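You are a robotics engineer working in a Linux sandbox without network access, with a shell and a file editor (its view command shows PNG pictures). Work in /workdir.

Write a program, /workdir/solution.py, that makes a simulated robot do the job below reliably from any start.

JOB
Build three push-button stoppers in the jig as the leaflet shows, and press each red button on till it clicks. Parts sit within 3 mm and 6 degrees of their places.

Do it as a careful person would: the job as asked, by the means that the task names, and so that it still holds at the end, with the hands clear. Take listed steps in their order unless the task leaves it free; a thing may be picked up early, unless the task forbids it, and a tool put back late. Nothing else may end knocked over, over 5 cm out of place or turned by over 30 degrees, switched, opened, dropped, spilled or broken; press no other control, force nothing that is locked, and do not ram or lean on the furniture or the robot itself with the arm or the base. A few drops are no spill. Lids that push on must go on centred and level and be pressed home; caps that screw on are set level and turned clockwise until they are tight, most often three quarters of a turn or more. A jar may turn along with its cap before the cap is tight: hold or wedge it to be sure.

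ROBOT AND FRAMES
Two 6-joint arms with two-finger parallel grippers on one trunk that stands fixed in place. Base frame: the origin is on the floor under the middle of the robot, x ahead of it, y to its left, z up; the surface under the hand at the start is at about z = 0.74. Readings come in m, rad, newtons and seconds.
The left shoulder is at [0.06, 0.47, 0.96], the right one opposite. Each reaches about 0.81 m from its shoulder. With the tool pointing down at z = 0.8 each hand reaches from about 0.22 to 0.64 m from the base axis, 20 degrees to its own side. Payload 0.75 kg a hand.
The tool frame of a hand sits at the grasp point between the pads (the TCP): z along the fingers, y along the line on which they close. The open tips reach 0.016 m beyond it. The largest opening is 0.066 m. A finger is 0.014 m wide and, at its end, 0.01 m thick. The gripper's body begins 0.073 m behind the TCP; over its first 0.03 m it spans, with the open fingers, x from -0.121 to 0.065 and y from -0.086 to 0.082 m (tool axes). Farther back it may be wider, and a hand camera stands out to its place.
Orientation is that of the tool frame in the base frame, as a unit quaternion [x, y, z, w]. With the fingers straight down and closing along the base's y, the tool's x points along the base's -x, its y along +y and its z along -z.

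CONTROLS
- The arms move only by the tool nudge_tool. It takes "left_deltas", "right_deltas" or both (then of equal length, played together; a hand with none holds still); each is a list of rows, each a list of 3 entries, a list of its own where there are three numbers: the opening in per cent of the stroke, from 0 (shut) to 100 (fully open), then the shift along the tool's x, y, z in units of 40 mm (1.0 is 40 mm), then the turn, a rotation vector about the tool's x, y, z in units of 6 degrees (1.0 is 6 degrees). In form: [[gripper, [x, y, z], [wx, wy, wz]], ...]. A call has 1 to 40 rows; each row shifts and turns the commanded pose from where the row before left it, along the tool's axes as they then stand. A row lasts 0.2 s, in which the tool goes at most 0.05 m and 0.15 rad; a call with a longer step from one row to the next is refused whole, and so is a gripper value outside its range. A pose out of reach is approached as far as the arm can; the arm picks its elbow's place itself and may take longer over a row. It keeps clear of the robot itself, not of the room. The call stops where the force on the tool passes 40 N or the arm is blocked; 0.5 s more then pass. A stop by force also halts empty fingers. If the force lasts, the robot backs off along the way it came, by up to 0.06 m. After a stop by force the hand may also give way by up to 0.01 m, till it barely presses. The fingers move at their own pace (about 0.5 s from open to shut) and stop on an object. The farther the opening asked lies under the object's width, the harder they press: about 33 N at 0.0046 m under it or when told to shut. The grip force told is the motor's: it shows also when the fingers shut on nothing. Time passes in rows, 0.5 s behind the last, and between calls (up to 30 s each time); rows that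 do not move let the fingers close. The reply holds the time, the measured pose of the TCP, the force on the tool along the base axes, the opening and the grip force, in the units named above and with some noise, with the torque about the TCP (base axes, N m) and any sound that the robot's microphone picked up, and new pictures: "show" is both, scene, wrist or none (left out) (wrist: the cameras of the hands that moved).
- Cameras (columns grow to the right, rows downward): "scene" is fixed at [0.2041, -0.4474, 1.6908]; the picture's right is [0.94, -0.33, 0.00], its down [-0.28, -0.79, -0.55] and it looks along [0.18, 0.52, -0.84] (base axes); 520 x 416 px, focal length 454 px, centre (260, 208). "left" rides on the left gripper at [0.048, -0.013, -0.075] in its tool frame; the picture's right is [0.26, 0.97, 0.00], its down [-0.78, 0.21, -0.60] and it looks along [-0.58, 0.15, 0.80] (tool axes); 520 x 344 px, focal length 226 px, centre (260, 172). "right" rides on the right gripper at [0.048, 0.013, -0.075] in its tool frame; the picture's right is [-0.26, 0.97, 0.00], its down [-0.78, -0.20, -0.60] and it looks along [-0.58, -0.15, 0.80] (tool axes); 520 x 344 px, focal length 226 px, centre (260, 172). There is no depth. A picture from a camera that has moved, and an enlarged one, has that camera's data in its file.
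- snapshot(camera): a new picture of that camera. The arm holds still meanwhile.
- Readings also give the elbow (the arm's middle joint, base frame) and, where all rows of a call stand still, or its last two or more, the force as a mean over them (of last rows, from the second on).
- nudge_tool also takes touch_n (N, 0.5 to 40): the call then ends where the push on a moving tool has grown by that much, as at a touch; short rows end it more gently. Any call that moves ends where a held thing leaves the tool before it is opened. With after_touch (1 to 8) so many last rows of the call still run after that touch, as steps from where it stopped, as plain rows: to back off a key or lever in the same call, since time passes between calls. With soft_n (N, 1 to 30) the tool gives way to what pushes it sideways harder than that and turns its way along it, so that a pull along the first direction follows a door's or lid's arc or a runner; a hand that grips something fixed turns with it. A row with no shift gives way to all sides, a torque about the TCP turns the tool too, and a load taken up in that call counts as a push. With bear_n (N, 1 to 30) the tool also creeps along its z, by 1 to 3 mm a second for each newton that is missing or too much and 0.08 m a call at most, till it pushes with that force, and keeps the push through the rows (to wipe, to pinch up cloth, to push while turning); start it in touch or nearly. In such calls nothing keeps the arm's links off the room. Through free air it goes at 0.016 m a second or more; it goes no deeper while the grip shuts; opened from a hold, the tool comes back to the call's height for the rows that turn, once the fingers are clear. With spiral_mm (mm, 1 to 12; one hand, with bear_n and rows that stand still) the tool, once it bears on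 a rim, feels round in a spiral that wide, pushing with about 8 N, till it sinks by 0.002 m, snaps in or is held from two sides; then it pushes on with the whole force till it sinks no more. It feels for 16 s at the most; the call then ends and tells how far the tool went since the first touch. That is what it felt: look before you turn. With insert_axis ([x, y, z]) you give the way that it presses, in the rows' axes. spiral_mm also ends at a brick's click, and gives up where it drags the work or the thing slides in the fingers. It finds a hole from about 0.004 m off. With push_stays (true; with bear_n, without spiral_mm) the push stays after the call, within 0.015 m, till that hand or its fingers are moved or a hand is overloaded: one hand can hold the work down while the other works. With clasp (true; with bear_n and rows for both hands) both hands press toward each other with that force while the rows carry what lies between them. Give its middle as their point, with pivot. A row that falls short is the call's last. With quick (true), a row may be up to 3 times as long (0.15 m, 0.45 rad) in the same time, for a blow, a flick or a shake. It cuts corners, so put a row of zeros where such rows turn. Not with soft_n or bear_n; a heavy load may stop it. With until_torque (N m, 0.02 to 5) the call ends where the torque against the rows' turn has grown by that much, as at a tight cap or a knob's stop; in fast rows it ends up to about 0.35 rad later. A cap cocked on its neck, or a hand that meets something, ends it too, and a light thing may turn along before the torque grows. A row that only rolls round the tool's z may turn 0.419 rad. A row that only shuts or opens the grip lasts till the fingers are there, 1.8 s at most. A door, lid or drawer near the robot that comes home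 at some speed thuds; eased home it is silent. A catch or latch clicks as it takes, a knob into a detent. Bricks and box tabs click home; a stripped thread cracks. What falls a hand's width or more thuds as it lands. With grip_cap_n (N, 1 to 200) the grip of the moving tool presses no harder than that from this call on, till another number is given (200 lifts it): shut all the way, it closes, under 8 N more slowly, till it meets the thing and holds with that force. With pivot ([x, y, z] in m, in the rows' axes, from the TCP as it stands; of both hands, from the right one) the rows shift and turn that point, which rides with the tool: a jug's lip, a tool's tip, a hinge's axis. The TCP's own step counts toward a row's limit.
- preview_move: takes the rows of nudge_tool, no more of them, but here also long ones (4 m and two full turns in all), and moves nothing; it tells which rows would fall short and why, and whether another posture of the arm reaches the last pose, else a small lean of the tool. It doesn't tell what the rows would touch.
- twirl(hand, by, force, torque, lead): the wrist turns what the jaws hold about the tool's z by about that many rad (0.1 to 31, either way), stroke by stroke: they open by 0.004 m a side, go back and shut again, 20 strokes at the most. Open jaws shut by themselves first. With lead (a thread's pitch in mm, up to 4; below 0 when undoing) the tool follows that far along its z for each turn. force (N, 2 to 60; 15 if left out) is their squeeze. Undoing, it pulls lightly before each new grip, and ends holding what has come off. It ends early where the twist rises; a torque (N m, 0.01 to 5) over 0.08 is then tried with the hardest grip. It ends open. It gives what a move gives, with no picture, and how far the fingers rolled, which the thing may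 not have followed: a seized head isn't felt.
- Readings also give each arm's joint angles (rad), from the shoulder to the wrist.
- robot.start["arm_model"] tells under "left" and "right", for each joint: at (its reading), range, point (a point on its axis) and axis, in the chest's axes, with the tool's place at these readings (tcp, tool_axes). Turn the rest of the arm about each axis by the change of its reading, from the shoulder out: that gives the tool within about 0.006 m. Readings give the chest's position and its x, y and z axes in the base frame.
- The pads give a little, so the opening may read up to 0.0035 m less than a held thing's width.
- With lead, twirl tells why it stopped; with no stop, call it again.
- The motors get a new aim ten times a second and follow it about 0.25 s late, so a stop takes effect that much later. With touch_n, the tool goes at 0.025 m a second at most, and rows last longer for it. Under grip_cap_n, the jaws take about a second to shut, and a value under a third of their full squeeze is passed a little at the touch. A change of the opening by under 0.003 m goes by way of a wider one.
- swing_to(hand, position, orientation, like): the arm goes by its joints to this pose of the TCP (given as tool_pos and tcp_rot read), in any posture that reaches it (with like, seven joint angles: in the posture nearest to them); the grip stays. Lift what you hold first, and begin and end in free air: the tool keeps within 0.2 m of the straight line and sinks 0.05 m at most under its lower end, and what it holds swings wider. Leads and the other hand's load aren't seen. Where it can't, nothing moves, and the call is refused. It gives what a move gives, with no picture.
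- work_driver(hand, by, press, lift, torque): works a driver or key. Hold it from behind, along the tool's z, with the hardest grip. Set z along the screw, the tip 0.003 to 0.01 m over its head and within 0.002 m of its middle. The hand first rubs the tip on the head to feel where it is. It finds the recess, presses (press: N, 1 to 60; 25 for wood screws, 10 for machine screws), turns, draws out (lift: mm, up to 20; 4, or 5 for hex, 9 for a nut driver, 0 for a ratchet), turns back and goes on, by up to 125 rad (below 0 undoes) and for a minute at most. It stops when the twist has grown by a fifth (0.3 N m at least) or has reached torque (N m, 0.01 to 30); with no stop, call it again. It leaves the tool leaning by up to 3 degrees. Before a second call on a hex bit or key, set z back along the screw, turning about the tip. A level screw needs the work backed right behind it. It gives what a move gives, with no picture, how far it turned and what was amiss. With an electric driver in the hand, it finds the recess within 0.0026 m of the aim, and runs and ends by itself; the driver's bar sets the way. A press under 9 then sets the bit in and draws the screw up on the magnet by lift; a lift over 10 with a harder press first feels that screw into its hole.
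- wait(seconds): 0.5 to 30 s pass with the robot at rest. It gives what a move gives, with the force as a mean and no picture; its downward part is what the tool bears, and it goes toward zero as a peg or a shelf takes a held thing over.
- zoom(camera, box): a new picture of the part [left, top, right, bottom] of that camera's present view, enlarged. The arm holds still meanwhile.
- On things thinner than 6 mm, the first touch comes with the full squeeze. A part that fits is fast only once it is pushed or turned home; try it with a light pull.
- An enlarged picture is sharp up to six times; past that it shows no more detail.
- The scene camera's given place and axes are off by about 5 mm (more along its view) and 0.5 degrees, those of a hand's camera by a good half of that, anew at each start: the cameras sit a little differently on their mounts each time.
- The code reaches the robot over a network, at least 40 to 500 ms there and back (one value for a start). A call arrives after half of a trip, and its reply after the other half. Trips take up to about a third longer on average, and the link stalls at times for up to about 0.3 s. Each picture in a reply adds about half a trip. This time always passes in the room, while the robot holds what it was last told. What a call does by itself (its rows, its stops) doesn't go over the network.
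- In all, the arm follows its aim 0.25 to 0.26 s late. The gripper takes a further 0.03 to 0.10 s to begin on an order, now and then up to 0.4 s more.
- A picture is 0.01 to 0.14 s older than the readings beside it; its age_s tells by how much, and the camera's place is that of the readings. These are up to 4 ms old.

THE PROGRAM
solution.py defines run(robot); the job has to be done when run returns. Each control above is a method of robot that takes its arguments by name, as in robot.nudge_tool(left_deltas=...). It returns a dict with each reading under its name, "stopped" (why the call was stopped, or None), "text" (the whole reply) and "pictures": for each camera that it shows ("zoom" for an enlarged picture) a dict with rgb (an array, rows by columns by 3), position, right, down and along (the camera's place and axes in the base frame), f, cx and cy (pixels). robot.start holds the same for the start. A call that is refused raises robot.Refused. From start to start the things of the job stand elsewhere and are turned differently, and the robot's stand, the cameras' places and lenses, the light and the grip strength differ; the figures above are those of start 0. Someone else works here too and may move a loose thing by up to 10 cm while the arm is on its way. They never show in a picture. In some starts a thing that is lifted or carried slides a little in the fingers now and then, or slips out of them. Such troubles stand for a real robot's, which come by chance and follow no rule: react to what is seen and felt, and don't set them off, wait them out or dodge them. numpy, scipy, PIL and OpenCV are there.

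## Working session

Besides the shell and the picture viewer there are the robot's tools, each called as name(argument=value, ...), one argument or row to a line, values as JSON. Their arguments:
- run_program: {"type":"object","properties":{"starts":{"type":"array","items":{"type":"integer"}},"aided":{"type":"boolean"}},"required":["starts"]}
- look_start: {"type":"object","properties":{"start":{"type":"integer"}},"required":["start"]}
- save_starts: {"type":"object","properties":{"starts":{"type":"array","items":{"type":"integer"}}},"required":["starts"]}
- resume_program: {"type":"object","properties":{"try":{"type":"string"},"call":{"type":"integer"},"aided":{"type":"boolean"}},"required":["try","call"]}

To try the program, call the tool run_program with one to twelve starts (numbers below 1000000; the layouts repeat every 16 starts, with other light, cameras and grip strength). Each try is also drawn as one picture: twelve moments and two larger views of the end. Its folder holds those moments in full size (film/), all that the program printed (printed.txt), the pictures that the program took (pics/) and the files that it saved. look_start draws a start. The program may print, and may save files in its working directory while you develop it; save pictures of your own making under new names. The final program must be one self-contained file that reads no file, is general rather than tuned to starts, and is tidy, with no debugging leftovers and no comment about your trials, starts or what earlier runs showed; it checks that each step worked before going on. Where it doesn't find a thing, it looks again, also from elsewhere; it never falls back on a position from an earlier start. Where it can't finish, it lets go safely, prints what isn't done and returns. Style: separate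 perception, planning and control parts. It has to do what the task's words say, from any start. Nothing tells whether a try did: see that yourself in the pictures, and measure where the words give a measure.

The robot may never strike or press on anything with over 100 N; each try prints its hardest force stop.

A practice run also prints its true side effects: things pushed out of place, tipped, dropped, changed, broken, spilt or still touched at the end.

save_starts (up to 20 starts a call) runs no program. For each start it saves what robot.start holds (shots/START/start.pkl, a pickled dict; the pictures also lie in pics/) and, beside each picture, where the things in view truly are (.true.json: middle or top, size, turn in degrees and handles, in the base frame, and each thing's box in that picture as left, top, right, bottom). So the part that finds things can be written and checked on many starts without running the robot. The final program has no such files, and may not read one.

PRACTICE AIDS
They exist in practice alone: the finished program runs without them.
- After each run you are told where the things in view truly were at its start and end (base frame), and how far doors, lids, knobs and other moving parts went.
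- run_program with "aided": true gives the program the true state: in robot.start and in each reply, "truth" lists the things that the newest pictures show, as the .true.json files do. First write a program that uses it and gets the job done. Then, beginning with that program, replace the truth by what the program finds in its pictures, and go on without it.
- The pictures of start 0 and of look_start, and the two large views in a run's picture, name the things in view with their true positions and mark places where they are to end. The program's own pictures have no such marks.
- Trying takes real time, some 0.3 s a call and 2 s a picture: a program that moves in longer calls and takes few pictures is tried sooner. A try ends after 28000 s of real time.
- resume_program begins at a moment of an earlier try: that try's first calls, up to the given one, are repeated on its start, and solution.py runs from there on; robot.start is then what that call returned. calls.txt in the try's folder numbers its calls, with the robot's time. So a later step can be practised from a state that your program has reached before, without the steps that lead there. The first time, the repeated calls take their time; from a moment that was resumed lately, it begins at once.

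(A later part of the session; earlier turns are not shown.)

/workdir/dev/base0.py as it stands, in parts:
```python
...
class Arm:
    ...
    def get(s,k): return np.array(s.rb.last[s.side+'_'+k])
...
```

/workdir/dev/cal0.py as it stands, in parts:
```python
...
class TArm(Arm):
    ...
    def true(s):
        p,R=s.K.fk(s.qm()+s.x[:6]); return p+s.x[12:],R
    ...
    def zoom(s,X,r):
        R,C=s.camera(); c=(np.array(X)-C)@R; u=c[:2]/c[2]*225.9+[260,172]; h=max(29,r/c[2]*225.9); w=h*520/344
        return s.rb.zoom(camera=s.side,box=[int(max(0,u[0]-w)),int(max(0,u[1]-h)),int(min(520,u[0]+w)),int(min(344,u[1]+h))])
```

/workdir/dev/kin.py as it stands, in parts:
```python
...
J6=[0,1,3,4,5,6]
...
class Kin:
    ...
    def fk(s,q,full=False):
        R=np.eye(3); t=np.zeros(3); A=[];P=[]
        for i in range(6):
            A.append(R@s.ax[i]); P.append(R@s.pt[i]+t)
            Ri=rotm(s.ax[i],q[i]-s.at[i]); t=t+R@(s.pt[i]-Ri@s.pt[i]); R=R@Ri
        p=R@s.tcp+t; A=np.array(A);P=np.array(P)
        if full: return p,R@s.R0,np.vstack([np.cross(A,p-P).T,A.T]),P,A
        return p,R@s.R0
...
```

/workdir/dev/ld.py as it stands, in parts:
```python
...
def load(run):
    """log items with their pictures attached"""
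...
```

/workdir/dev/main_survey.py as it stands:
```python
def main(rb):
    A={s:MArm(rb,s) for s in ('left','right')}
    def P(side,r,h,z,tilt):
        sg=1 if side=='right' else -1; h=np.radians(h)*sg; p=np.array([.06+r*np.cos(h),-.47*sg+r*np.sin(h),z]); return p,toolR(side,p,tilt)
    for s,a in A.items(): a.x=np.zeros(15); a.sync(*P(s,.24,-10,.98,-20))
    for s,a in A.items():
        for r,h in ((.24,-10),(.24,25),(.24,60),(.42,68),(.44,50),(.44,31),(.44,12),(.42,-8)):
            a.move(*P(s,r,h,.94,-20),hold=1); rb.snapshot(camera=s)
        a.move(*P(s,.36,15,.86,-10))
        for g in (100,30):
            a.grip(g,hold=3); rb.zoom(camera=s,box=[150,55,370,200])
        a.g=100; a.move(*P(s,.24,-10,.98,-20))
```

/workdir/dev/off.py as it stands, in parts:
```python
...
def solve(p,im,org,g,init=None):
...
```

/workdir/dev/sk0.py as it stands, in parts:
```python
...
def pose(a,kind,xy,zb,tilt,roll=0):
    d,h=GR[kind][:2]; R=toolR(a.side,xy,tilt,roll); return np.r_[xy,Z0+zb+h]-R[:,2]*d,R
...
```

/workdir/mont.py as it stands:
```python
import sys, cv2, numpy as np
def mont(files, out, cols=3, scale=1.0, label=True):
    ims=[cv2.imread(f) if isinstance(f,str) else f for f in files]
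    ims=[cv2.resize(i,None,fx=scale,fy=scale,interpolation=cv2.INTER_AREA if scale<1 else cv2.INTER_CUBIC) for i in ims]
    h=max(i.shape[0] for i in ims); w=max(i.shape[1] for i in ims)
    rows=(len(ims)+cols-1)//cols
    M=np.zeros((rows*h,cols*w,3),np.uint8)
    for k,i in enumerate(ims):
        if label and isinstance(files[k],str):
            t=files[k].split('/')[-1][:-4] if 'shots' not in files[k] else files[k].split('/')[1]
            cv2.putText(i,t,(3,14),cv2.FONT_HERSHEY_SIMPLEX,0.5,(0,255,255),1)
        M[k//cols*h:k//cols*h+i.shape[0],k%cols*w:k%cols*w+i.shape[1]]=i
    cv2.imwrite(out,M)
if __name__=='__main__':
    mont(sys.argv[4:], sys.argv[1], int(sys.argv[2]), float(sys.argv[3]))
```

View /workdir/tmp/a.png

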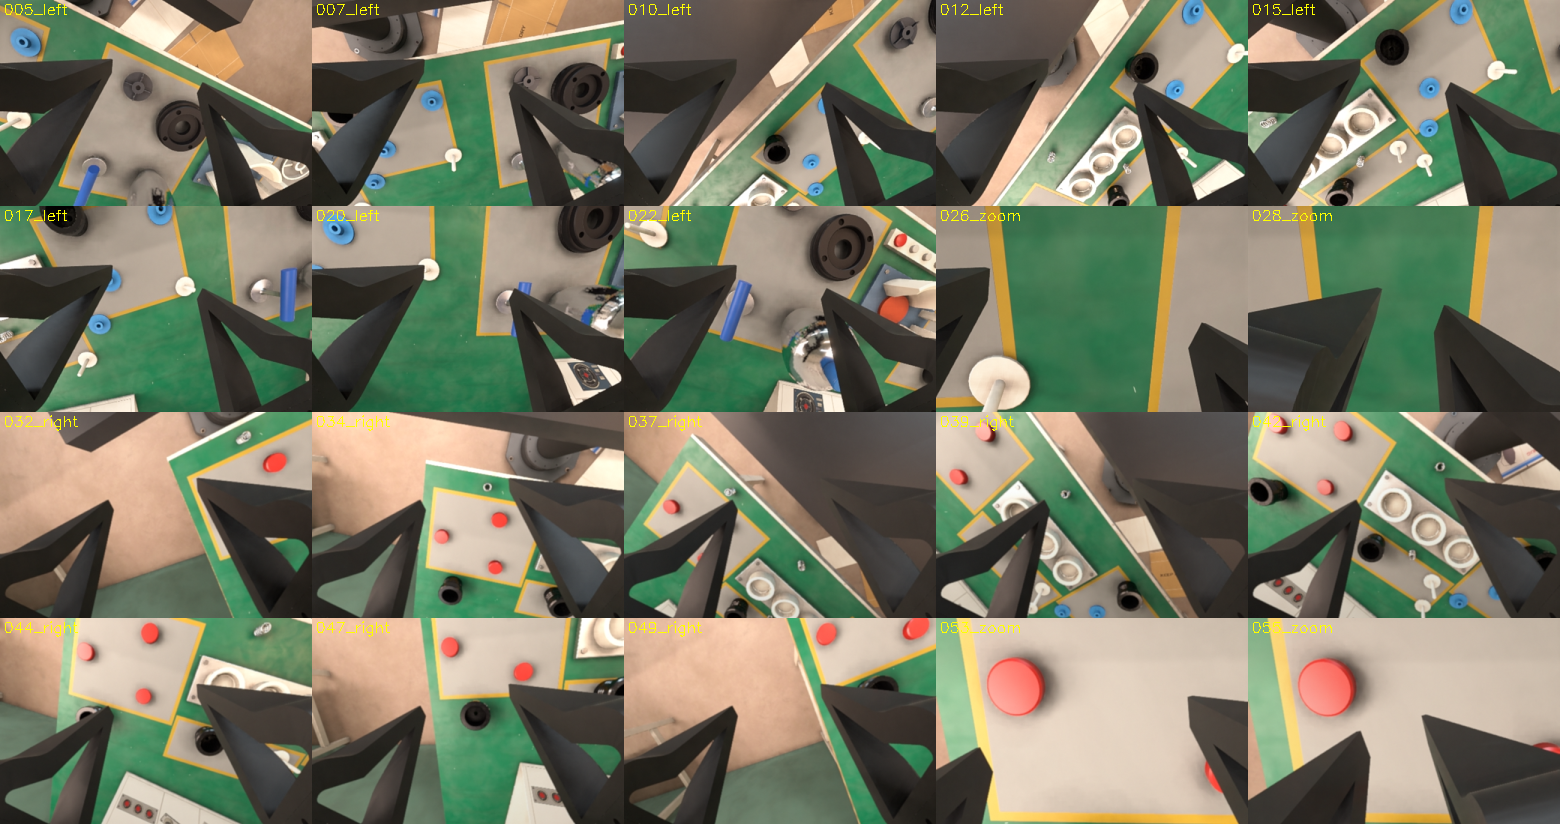

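```bash
cd /workdir
python3 - <<'EOF'
import cv2,glob,numpy as np
from mont import mont
F=sorted(glob.glob('runs/021_start17/pics/*zoom.png')); F=F[2:]+sorted(glob.glob('runs/021_start18/pics/*zoom.png'))[:2]
I=[]
for f in F+['runs/021_start17/pics/049_right.png','runs/014_start0/pics/336_zoom.png']:
    im=cv2.imread(f); im=(255*(im/255.)**.5).astype(np.uint8); im=cv2.resize(im,None,fx=1.5,fy=1.5,interpolation=cv2.INTER_CUBIC)
    I.append(im)
mont(I,'tmp/a.png',2,1)
EOF
```

```text
(no output)
```

View /workdir/tmp/a.png

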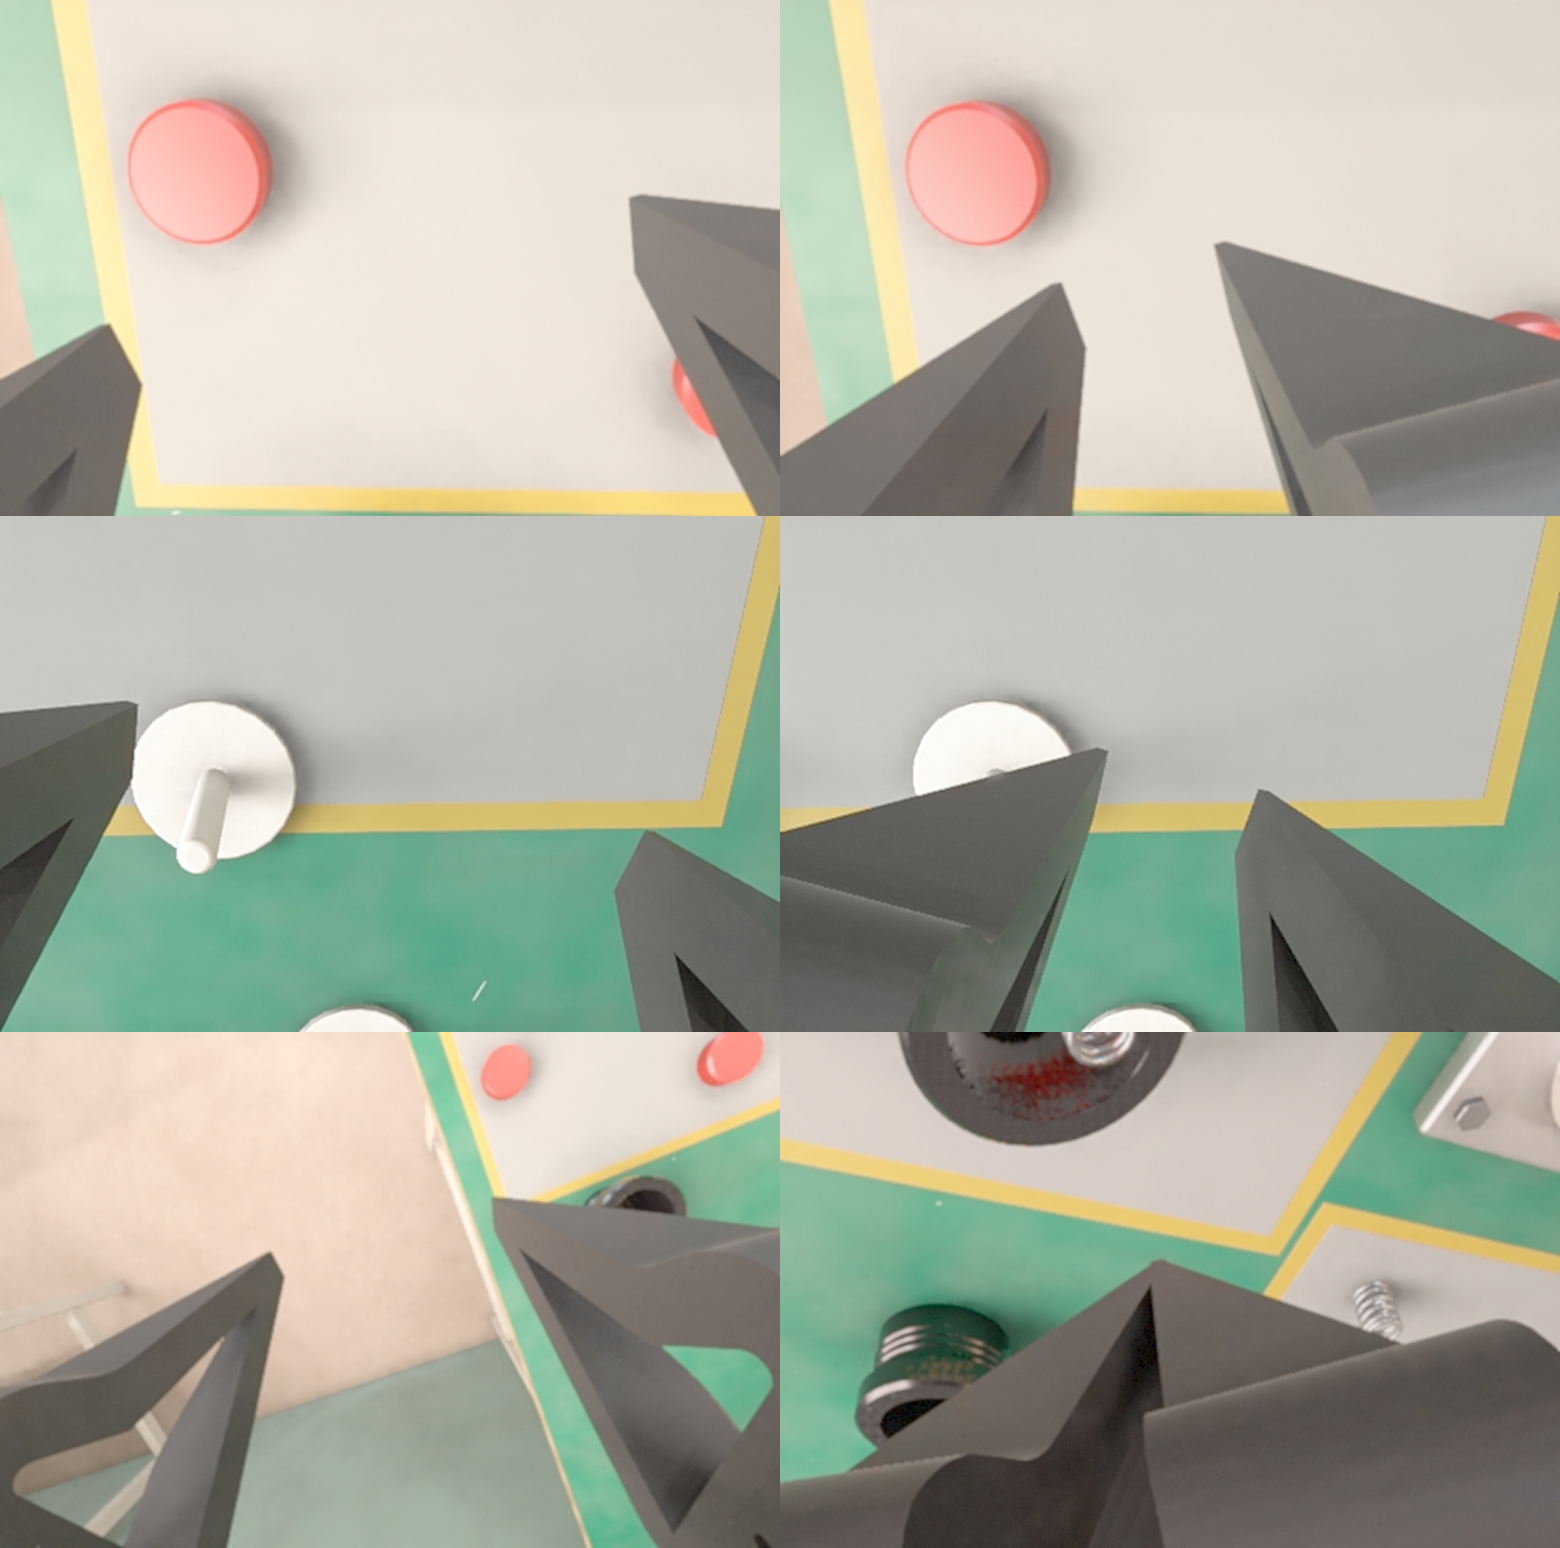

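```bash
cd /workdir && cat > tmp/cons.py <<'EOF'
import pickle,sys,numpy as np,glob
sys.path.insert(0,'dev')
from kin import *
np.set_printoptions(precision=2,suppress=True,linewidth=220)
for run in sorted(glob.glob('runs/021*')):
    L=pickle.load(open(run+'/log.pkl','rb')); st=L[0][2]; print(run,st['chest position'],np.std([r['chest position'] for n,k,r in L if 'chest position' in r],0)*1e3)
    for side in('left','right'):
        K=Kin(st,side); D=[];M=[]; last=st
        for n,kw,r in L:
            if 'left_tool_pos' in r:
                last=r; q=np.array(r[side+'_joint angles'])[J6]; p,R=K.fk(q); D.append(np.r_[r[side+'_tool_pos']-p,Rot.from_matrix(R.T@Rot.from_quat(r[side+'_tcp_rot']).as_matrix()).as_rotvec()])
            if side in r.get('pictures',{}):
                c=r['pictures'][side]; q=np.array(last[side+'_joint angles'])[J6]; p,R=K.fk(q); M.append(R.T@(c['position']-p))
        D=np.array(D)*1e3;M=np.array(M)*1e3; print(' ',side,D.mean(0),D.std(0),'mount',M.mean(0),M.std(0),K.pt[0],K.pt[1])
print([k for k in L[4][2]],L[4][0],L[4][2]['pictures'])
import json
S={};Y=[]
for f in glob.glob('shots/*/start.pkl'):
  for g in glob.glob(f[:-9]+'pics/*.true.json')+glob.glob(f[:-9]+'*.true.json'):
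    J=json.load(open(g)); J=J if isinstance(J,list) else J.get('things',J)
    for t in J: S.setdefault(t['name'],set()).add(tuple(t.get('size',())))
print(S)
EOF
python3 tmp/cons.py
```

```text
runs/021_start16 [-0.0, -0.0001, 0.9599] [0. 0. 0.]
  left [-0.06 -0.04 -0.05 -0.03  0.32  0.18] [0.24 0.27 0.28 0.9  1.06 0.97] mount [ 47.59 -12.77 -75.09] [0.22 0.53 0.18] [0.06 0.47 0.91] [0.06 0.47 0.96]
  right [-0.   -0.01  0.02 -0.15 -0.08  0.23] [0.2  0.19 0.28 0.82 1.39 1.2 ] mount [ 49.13  12.59 -75.37] [0.31 0.21 0.34] [ 0.06 -0.47  0.91] [ 0.06 -0.47  0.96]
runs/021_start17 [0.0001, 0.0001, 0.96] [0. 0. 0.]
  left [-0.05  0.05  0.1  -0.11  0.98  0.18] [0.19 0.22 0.19 0.59 1.37 1.1 ] mount [ 48.94 -12.92 -74.67] [0.22 0.38 0.24] [0.06 0.47 0.91] [0.06 0.47 0.96]
  right [ 0.03 -0.1  -0.18 -0.47 -0.03 -0.29] [0.27 0.21 0.3  0.86 1.09 1.03] mount [ 48.43  13.06 -75.45] [0.31 0.17 0.33] [ 0.06 -0.47  0.91] [ 0.06 -0.47  0.96]
runs/021_start18 [0.0001, -0.0, 0.9599] [0. 0. 0.]
  left [-0.12  0.03 -0.06 -0.03  0.29 -0.38] [0.24 0.24 0.28 0.78 1.58 0.87] mount [ 47.75 -12.9  -75.01] [0.32 0.37 0.4 ] [0.06 0.47 0.91] [0.06 0.47 0.96]
  right [-0.15  0.17 -0.03 -0.57  0.35  0.03] [0.22 0.28 0.24 0.92 1.03 1.23] mount [ 48.66  12.61 -75.45] [0.21 0.33 0.25] [ 0.06 -0.47  0.91] [ 0.06 -0.47  0.96]
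runs/021_start19 [-0.0, 0.0001, 0.9598] [0. 0. 0.]
  left [0.02 0.04 0.01 0.21 0.27 0.35] [0.2  0.18 0.24 1.08 1.14 1.07] mount [ 47.89 -12.92 -74.79] [0.16 0.27 0.24] [0.06 0.47 0.91] [0.06 0.47 0.96]
  right [ 0.01  0.09 -0.01  0.1  -0.27 -0.3 ] [0.24 0.2  0.24 0.82 1.12 1.  ] mount [ 48.53  12.77 -75.4 ] [0.19 0.28 0.29] [ 0.06 -0.47  0.91] [ 0.06 -0.47  0.96]
['stopped', 'text', 'taken', 'truth', 'pictures'] snapshot {'left': {'position': array([0.28, 0.49, 1.03]), 'right': array([-0.41,  0.91,  0.09]), 'down': array([0.88, 0.37, 0.29]), 'along': array([ 0.23,  0.2 , -0.95]), 'f': 225.9, 'cx': 260.0, 'cy': 172.0, 'age_s': 0.099}}
{'stopper valve': {(0.041, 0.041, 0.051)}, 'valve seal': {(0.045, 0.043, 0.012)}, 'stopper body': {(0.058, 0.058, 0.04)}, 'button spring': {(0.016, 0.015, 0.022)}, 'push button': {(0.033, 0.033, 0.012)}, 'ribbed pressure screw': {(0.058, 0.058, 0.025)}, 'leaflet': {(0.42, 0.193, 0.265)}, 'blue handled key': {(0.1, 0.054, 0.079)}}
```

```bash
mkdir -p /workdir/src && cd /workdir && cat > src/00_head.py <<'EOF'
"""Builds three push-button stoppers in the jig, in the leaflet's order.

The file has five parts: the things, the robot's geometry, perception, planning and control.
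Lengths are in metres and angles in radians. Places are given in the jig frame: its origin
lies on the table under the middle nest, y runs along the nests and z points up.
"""
from dataclasses import dataclass, field, replace
from itertools import product

import cv2
import numpy as np
from scipy.ndimage import maximum_filter
from scipy.optimize import least_squares
from scipy.spatial.transform import Rotation

MM = 0.001
DEG = np.pi / 180
UP = np.array([0.0, 0.0, 1.0])
SIDES = ("left", "right")


class Setback(Exception):
    """A step did not come out as planned; the caller may look again and retry."""


EOF
cat > src/10_things.py <<'EOF'
# ======================================================================================
# The things
# ======================================================================================

@dataclass(frozen=True)
class Shape:
    """A solid of revolution about z, in millimetres.

    rims: the sharp circles, as (radius, height).
    rings: the matter that blocks the view, as (inner radius, outer radius, bottom, top).
    """
    rims: tuple
    rings: tuple

    @property
    def radius(self):
        return max(ring[1] for ring in self.rings) * MM

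    @property
    def height(self):
        return max(ring[3] for ring in self.rings) * MM

    def raised(self, height):
        dz = height / MM
        return Shape(tuple((r, z + dz) for r, z in self.rims),
                     tuple((a, b, low + dz, high + dz) for a, b, low, high in self.rings))

    def behind(self, others):
        """This shape's rims, partly hidden by the other shapes."""
        return Shape(self.rims, self.rings + sum((other.rings for other in others), ()))


NEST = Shape(rims=((34, 30.5), (27.4, 30.5), (25.5, 28.5), (34, 8)),
             rings=((27.4, 34, 28.5, 30.5), (25.5, 34, 0, 28.5)))
VALVE = Shape(rims=((20.5, 3), (4, 3), (2.8, 50.7), (4, 49.5)),
              rings=((0, 20.5, 0, 3), (0, 4, 3, 49.5), (0, 2.8, 49.5, 50.7)))
SEAL = Shape(rims=((22.5, 0), (22.5, 3), (8.5, 3), (8.5, 11.2), (4.5, 11.2)),
             rings=((4.5, 22.5, 0, 3), (4.5, 8.5, 3, 11.2)))
BODY = Shape(rims=((29, 38.3), (27.5, 39.8), (20.5, 39.8), (29, 27.3), (24.6, 0)),
             rings=((20.5, 29, 27.3, 38.3), (20.5, 27.5, 38.3, 39.8), (20.5, 24.6, 0, 27.3),
                    (4.5, 20.5, 0, 13)))
SPRING = Shape(rims=((8, 0.5), (8, 21.5), (6.2, 21.5)), rings=((6.2, 8, 0, 22),))
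BUTTON = Shape(rims=((16.5, 0), (16.5, 10.5), (15, 12)), rings=((0, 16.5, 0, 10.5), (0, 15, 10.5, 12)))

NESTS = np.array([[0, -85, 0], [0, 0, 0], [0, 85, 0]]) * MM
PLATE = np.array([45, 140]) * MM            # half the jig plate's size


EOF
cat > src/20_robot.py <<'EOF'
# ======================================================================================
# The robot's geometry
# ======================================================================================

JOINTS = [0, 1, 3, 4, 5, 6]                 # the readings that belong to the six driven joints
WAIST, SHOULDER, ELBOW, FOREARM, PITCH, ROLL = range(6)
FINGERTIP = np.array([0, 0, 16]) * MM       # between the fingers' ends, in the tool frame
FULL_OPENING = 66 * MM
TABLE_GUESS = 0.74


def turn(vector):
    return Rotation.from_rotvec(vector).as_matrix()


def turn_between(start, end):
    """The rotation vector, in the outer frame, that takes one set of axes to another."""
    return Rotation.from_matrix(end @ start.T).as_rotvec()


def unit(vectors):
    return vectors / (np.linalg.norm(vectors, axis=-1, keepdims=True) + 1e-12)


@dataclass(frozen=True)
class Pose:
    place: np.ndarray
    axes: np.ndarray = field(default_factory=lambda: np.eye(3))

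    def __matmul__(self, inner):
        return Pose(self.out(inner.place), self.axes @ inner.axes)

    def out(self, points):
        """Points of this frame, in the outer frame."""
        return points @ self.axes.T + self.place

    def into(self, points):
        """Points of the outer frame, in this frame."""
        return (points - self.place) @ self.axes

    def inverse(self):
        return Pose(-self.place @ self.axes, self.axes.T)

    def moved(self, shift, twist=(0, 0, 0)):
        return Pose(self.place + shift, turn(twist) @ self.axes)


class Chain:
    """One arm's links as the robot itself reckons them, in the base frame."""

    def __init__(self, start, side):
        model = start["arm_model"][side]
        chest = np.array(start["chest position"])
        self.side = side
        self.rest = np.array(model["at"])[JOINTS]
        self.limits = np.array(model["range"])[JOINTS]
        self.points = np.array(model["point"])[JOINTS] + chest
        self.lines = unit(np.array(model["axis"])[JOINTS])
        self.tool = Pose(np.array(model["tcp"]) + chest,
                         Rotation.from_matrix(np.array(model["tool_axes"]).T).as_matrix())

    def unfold(self, q):
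        """The tool's pose, and a point on and the direction of each joint's axis."""
        link, points, lines = Pose(np.zeros(3)), [], []
        for point, spin in zip(self.points, turn(self.lines * (q - self.rest)[:, None])):
            points.append(link.out(point))
            lines.append(link.axes @ self.lines[len(lines)])
            link = link @ Pose(point - spin @ point, spin)
        return link @ self.tool, np.array(points), np.array(lines)

    def forward(self, q):
        return self.unfold(q)[0]

    def jacobian(self, q, point=np.zeros(3)):
        """How a point of the tool frame shifts (three rows) and turns (three rows) with each joint."""
        tool, points, lines = self.unfold(q)
        return np.vstack([np.cross(lines, tool.out(point) - points).T, lines.T])

    def inverse(self, pose):
        """The joint angles for a pose with the elbow up and the wrist bent down, or None."""
        upper = self.points[ELBOW] - self.points[SHOULDER]
        fore = self.points[PITCH] - self.points[ELBOW]
        wrist = pose.out(self.tool.into(self.points[PITCH])) - self.points[SHOULDER]
        a, b, span = np.linalg.norm(upper), np.linalg.norm(fore), np.linalg.norm(wrist)
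        if not 0.15 < span < a + b - 2 * MM:
            return None

        def dip(vector):
            return np.arctan2(-vector[2], np.cross(self.lines[SHOULDER], UP) @ vector)

        heading = np.cross(self.lines[SHOULDER], UP)
        q = self.rest.copy()
        q[WAIST] += (np.arctan2(wrist[1], wrist[0]) - np.arctan2(heading[1], heading[0])) * self.lines[WAIST][2]
        q[SHOULDER] += (np.arcsin(-wrist[2] / span) - dip(upper)
                        - np.arccos((a * a + span * span - b * b) / (2 * a * span)))
        q[ELBOW] += np.arccos((span * span - a * a - b * b) / (2 * a * b)) - (dip(fore) - dip(upper))
        q[FOREARM:] = 0
        tool, _, lines = self.unfold(q)
        finger = pose.axes[:, 2]
        across = np.cross(lines[FOREARM], finger)
        q[FOREARM] = np.arctan2(np.cross(lines[PITCH], across) @ lines[FOREARM], lines[PITCH] @ across)
        q[PITCH] = np.arccos(np.clip(lines[FOREARM] @ finger, -1, 1))
        tool, _, lines = self.unfold(q)
        q[ROLL] = turn_between(tool.axes, pose.axes) @ lines[ROLL]
        for _ in range(3):
            tool = self.forward(q)
            miss = np.r_[pose.place - tool.place, turn_between(tool.axes, pose.axes)]
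            q += np.linalg.lstsq(self.jacobian(q), miss, rcond=1e-3)[0]
        return q

    def read(self, reply):
        """The joint angles of a reply, sharpened by the more finely told place of the tool."""
        q = np.array(reply[self.side + "_joint angles"])[JOINTS]
        miss = np.array(reply[self.side + "_tool_pos"]) - self.forward(q).place
        rows = self.jacobian(q)[:3]
        return q + rows.T @ np.linalg.solve(rows @ rows.T + 0.03 * np.eye(3), miss)


@dataclass(frozen=True)
class Calibration:
    """Where a hand and its camera truly are, in the jig frame, for given joint readings."""
    chain: Chain
    mount: Pose                             # the camera in the tool frame, as told
    values: np.ndarray                      # laid out like DOUBT

    #                 base shift       base turn         joint offsets
    DOUBT = np.array([0.3, 0.3, 0.02, 0.004, 0.004, 0.5, 0.008, 0.008, 0.05, 0.05, 0.05,
                      # camera shift        camera turn          focal length
                      0.003, 0.003, 0.003, 0.005, 0.005, 0.005, 0.01])

    @classmethod
    def as_told(cls, start, side):
        chain, picture = Chain(start, side), start["pictures"][side]
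        axes = Rotation.from_matrix(np.array([picture[k] for k in ("right", "down", "along")]).T).as_matrix()
        mount = chain.forward(chain.read(start)).inverse() @ Pose(np.array(picture["position"]), axes)
        return cls(chain, mount, np.zeros(len(cls.DOUBT)))

    @property
    def base(self):
        return Pose(self.values[:3] - TABLE_GUESS * UP, turn(self.values[3:6]))

    @property
    def offsets(self):
        return np.r_[0, self.values[6:11]]

    @property
    def eye(self):
        """The camera in the tool frame."""
        return self.mount.moved(self.values[11:14], self.values[14:17])

    @property
    def lens(self):
        return 1 + self.values[17]

    @property
    def shoulder(self):
        return self.base.out(self.chain.points[SHOULDER])

    def tool(self, q):
        return self.base @ self.chain.forward(q + self.offsets)

    def jacobian(self, q, point):
        return self.base.axes @ self.chain.jacobian(q + self.offsets, point)[:3]

    def joints(self, pose):
        """The readings at which the tool truly has this pose, or None if it is out of reach."""
        q = self.chain.inverse(self.base.inverse() @ pose)
        return None if q is None else q - self.offsets


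EOF
cat > tmp/t1.py <<'EOF'
exec(''.join(open('src/'+f).read() for f in ('00_head.py','10_things.py','20_robot.py')))
import pickle,time
np.set_printoptions(precision=3,suppress=True,linewidth=200)
for s in (0,7):
  st=pickle.load(open(f'shots/{s}/start.pkl','rb'))
  for side in SIDES:
    c=Chain(st,side); rng=np.random.default_rng(0); E=[]; t=time.time()
    for k in range(300):
        q=np.array([rng.uniform(-.5,1.3),rng.uniform(-.6,1.),rng.uniform(.3,2.4),rng.uniform(-.8,.8),rng.uniform(.2,2),rng.uniform(-2,2)]); r=c.inverse(c.forward(q))
        E.append(np.abs(r-q).max() if r is not None else np.nan)
    print(side,np.nanpercentile(E,[50,90,97,100]),np.isnan(E).sum(),(time.time()-t)/300,c.limits.T.tolist(),c.lines[0])
EOF
python3 tmp/t1.py
```

```text
left [ 11.16   54.052 127.465 258.834] 13 0.0025012580553690593 [[-3.05433, -1.81514, 0.03491, -3.05433, -1.8326, -3.05433], [3.05433, 1.22173, 3.10669, 3.05433, 2.19911, 3.05433]] [ 0.  0. -1.]
right [0.    0.    0.019 3.596] 13 0.002476664384206136 [[-3.05433, -1.81514, 0.03491, -3.05433, -1.8326, -3.05433], [3.05433, 1.22173, 3.10669, 3.05433, 2.19911, 3.05433]] [0. 0. 1.]
left [ 10.919  54.146 118.242 233.778] 13 0.0027189358075459798 [[-3.05433, -1.81514, 0.03491, -3.05433, -1.8326, -3.05433], [3.05433, 1.22173, 3.10669, 3.05433, 2.19911, 3.05433]] [ 0.  0. -1.]
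right [0.    0.    0.011 3.598] 13 0.00264267365137736 [[-3.05433, -1.81514, 0.03491, -3.05433, -1.8326, -3.05433], [3.05433, 1.22173, 3.10669, 3.05433, 2.19911, 3.05433]] [0. 0. 1.]
```

```bash
cd /workdir; ls; ls src dev tmp runs
```

```text
dev
mont.py
pics
runs
shots
solution.py
src
start0
tmp
dev:
base0.py
cal0.py
kin.py
ld.py
main_survey.py
meas.py
mot.py
off.py
run0.py
sk0.py

runs:
002_start0
003_start0
004_start0
005_start0
005_start5
006_start0
007_start0
008_start0
009_start0
010_start0
011_start0
012_start0
013_start0
014_start0
015_start0
016_start0
017_start0
018_start0
019_start0
020_start0
021_start16
021_start17
021_start18
021_start19

src:
00_head.py
10_things.py
20_robot.py

tmp:
a.png
an1.py
an2.pkl
an2.py
an3.py
an4.py
b.png
c.png
camerr.py
cons.py
h.py
h2.py
lagfit.py
m2.py
mount.py
t1.py
tab.py
top.py
w.py
```

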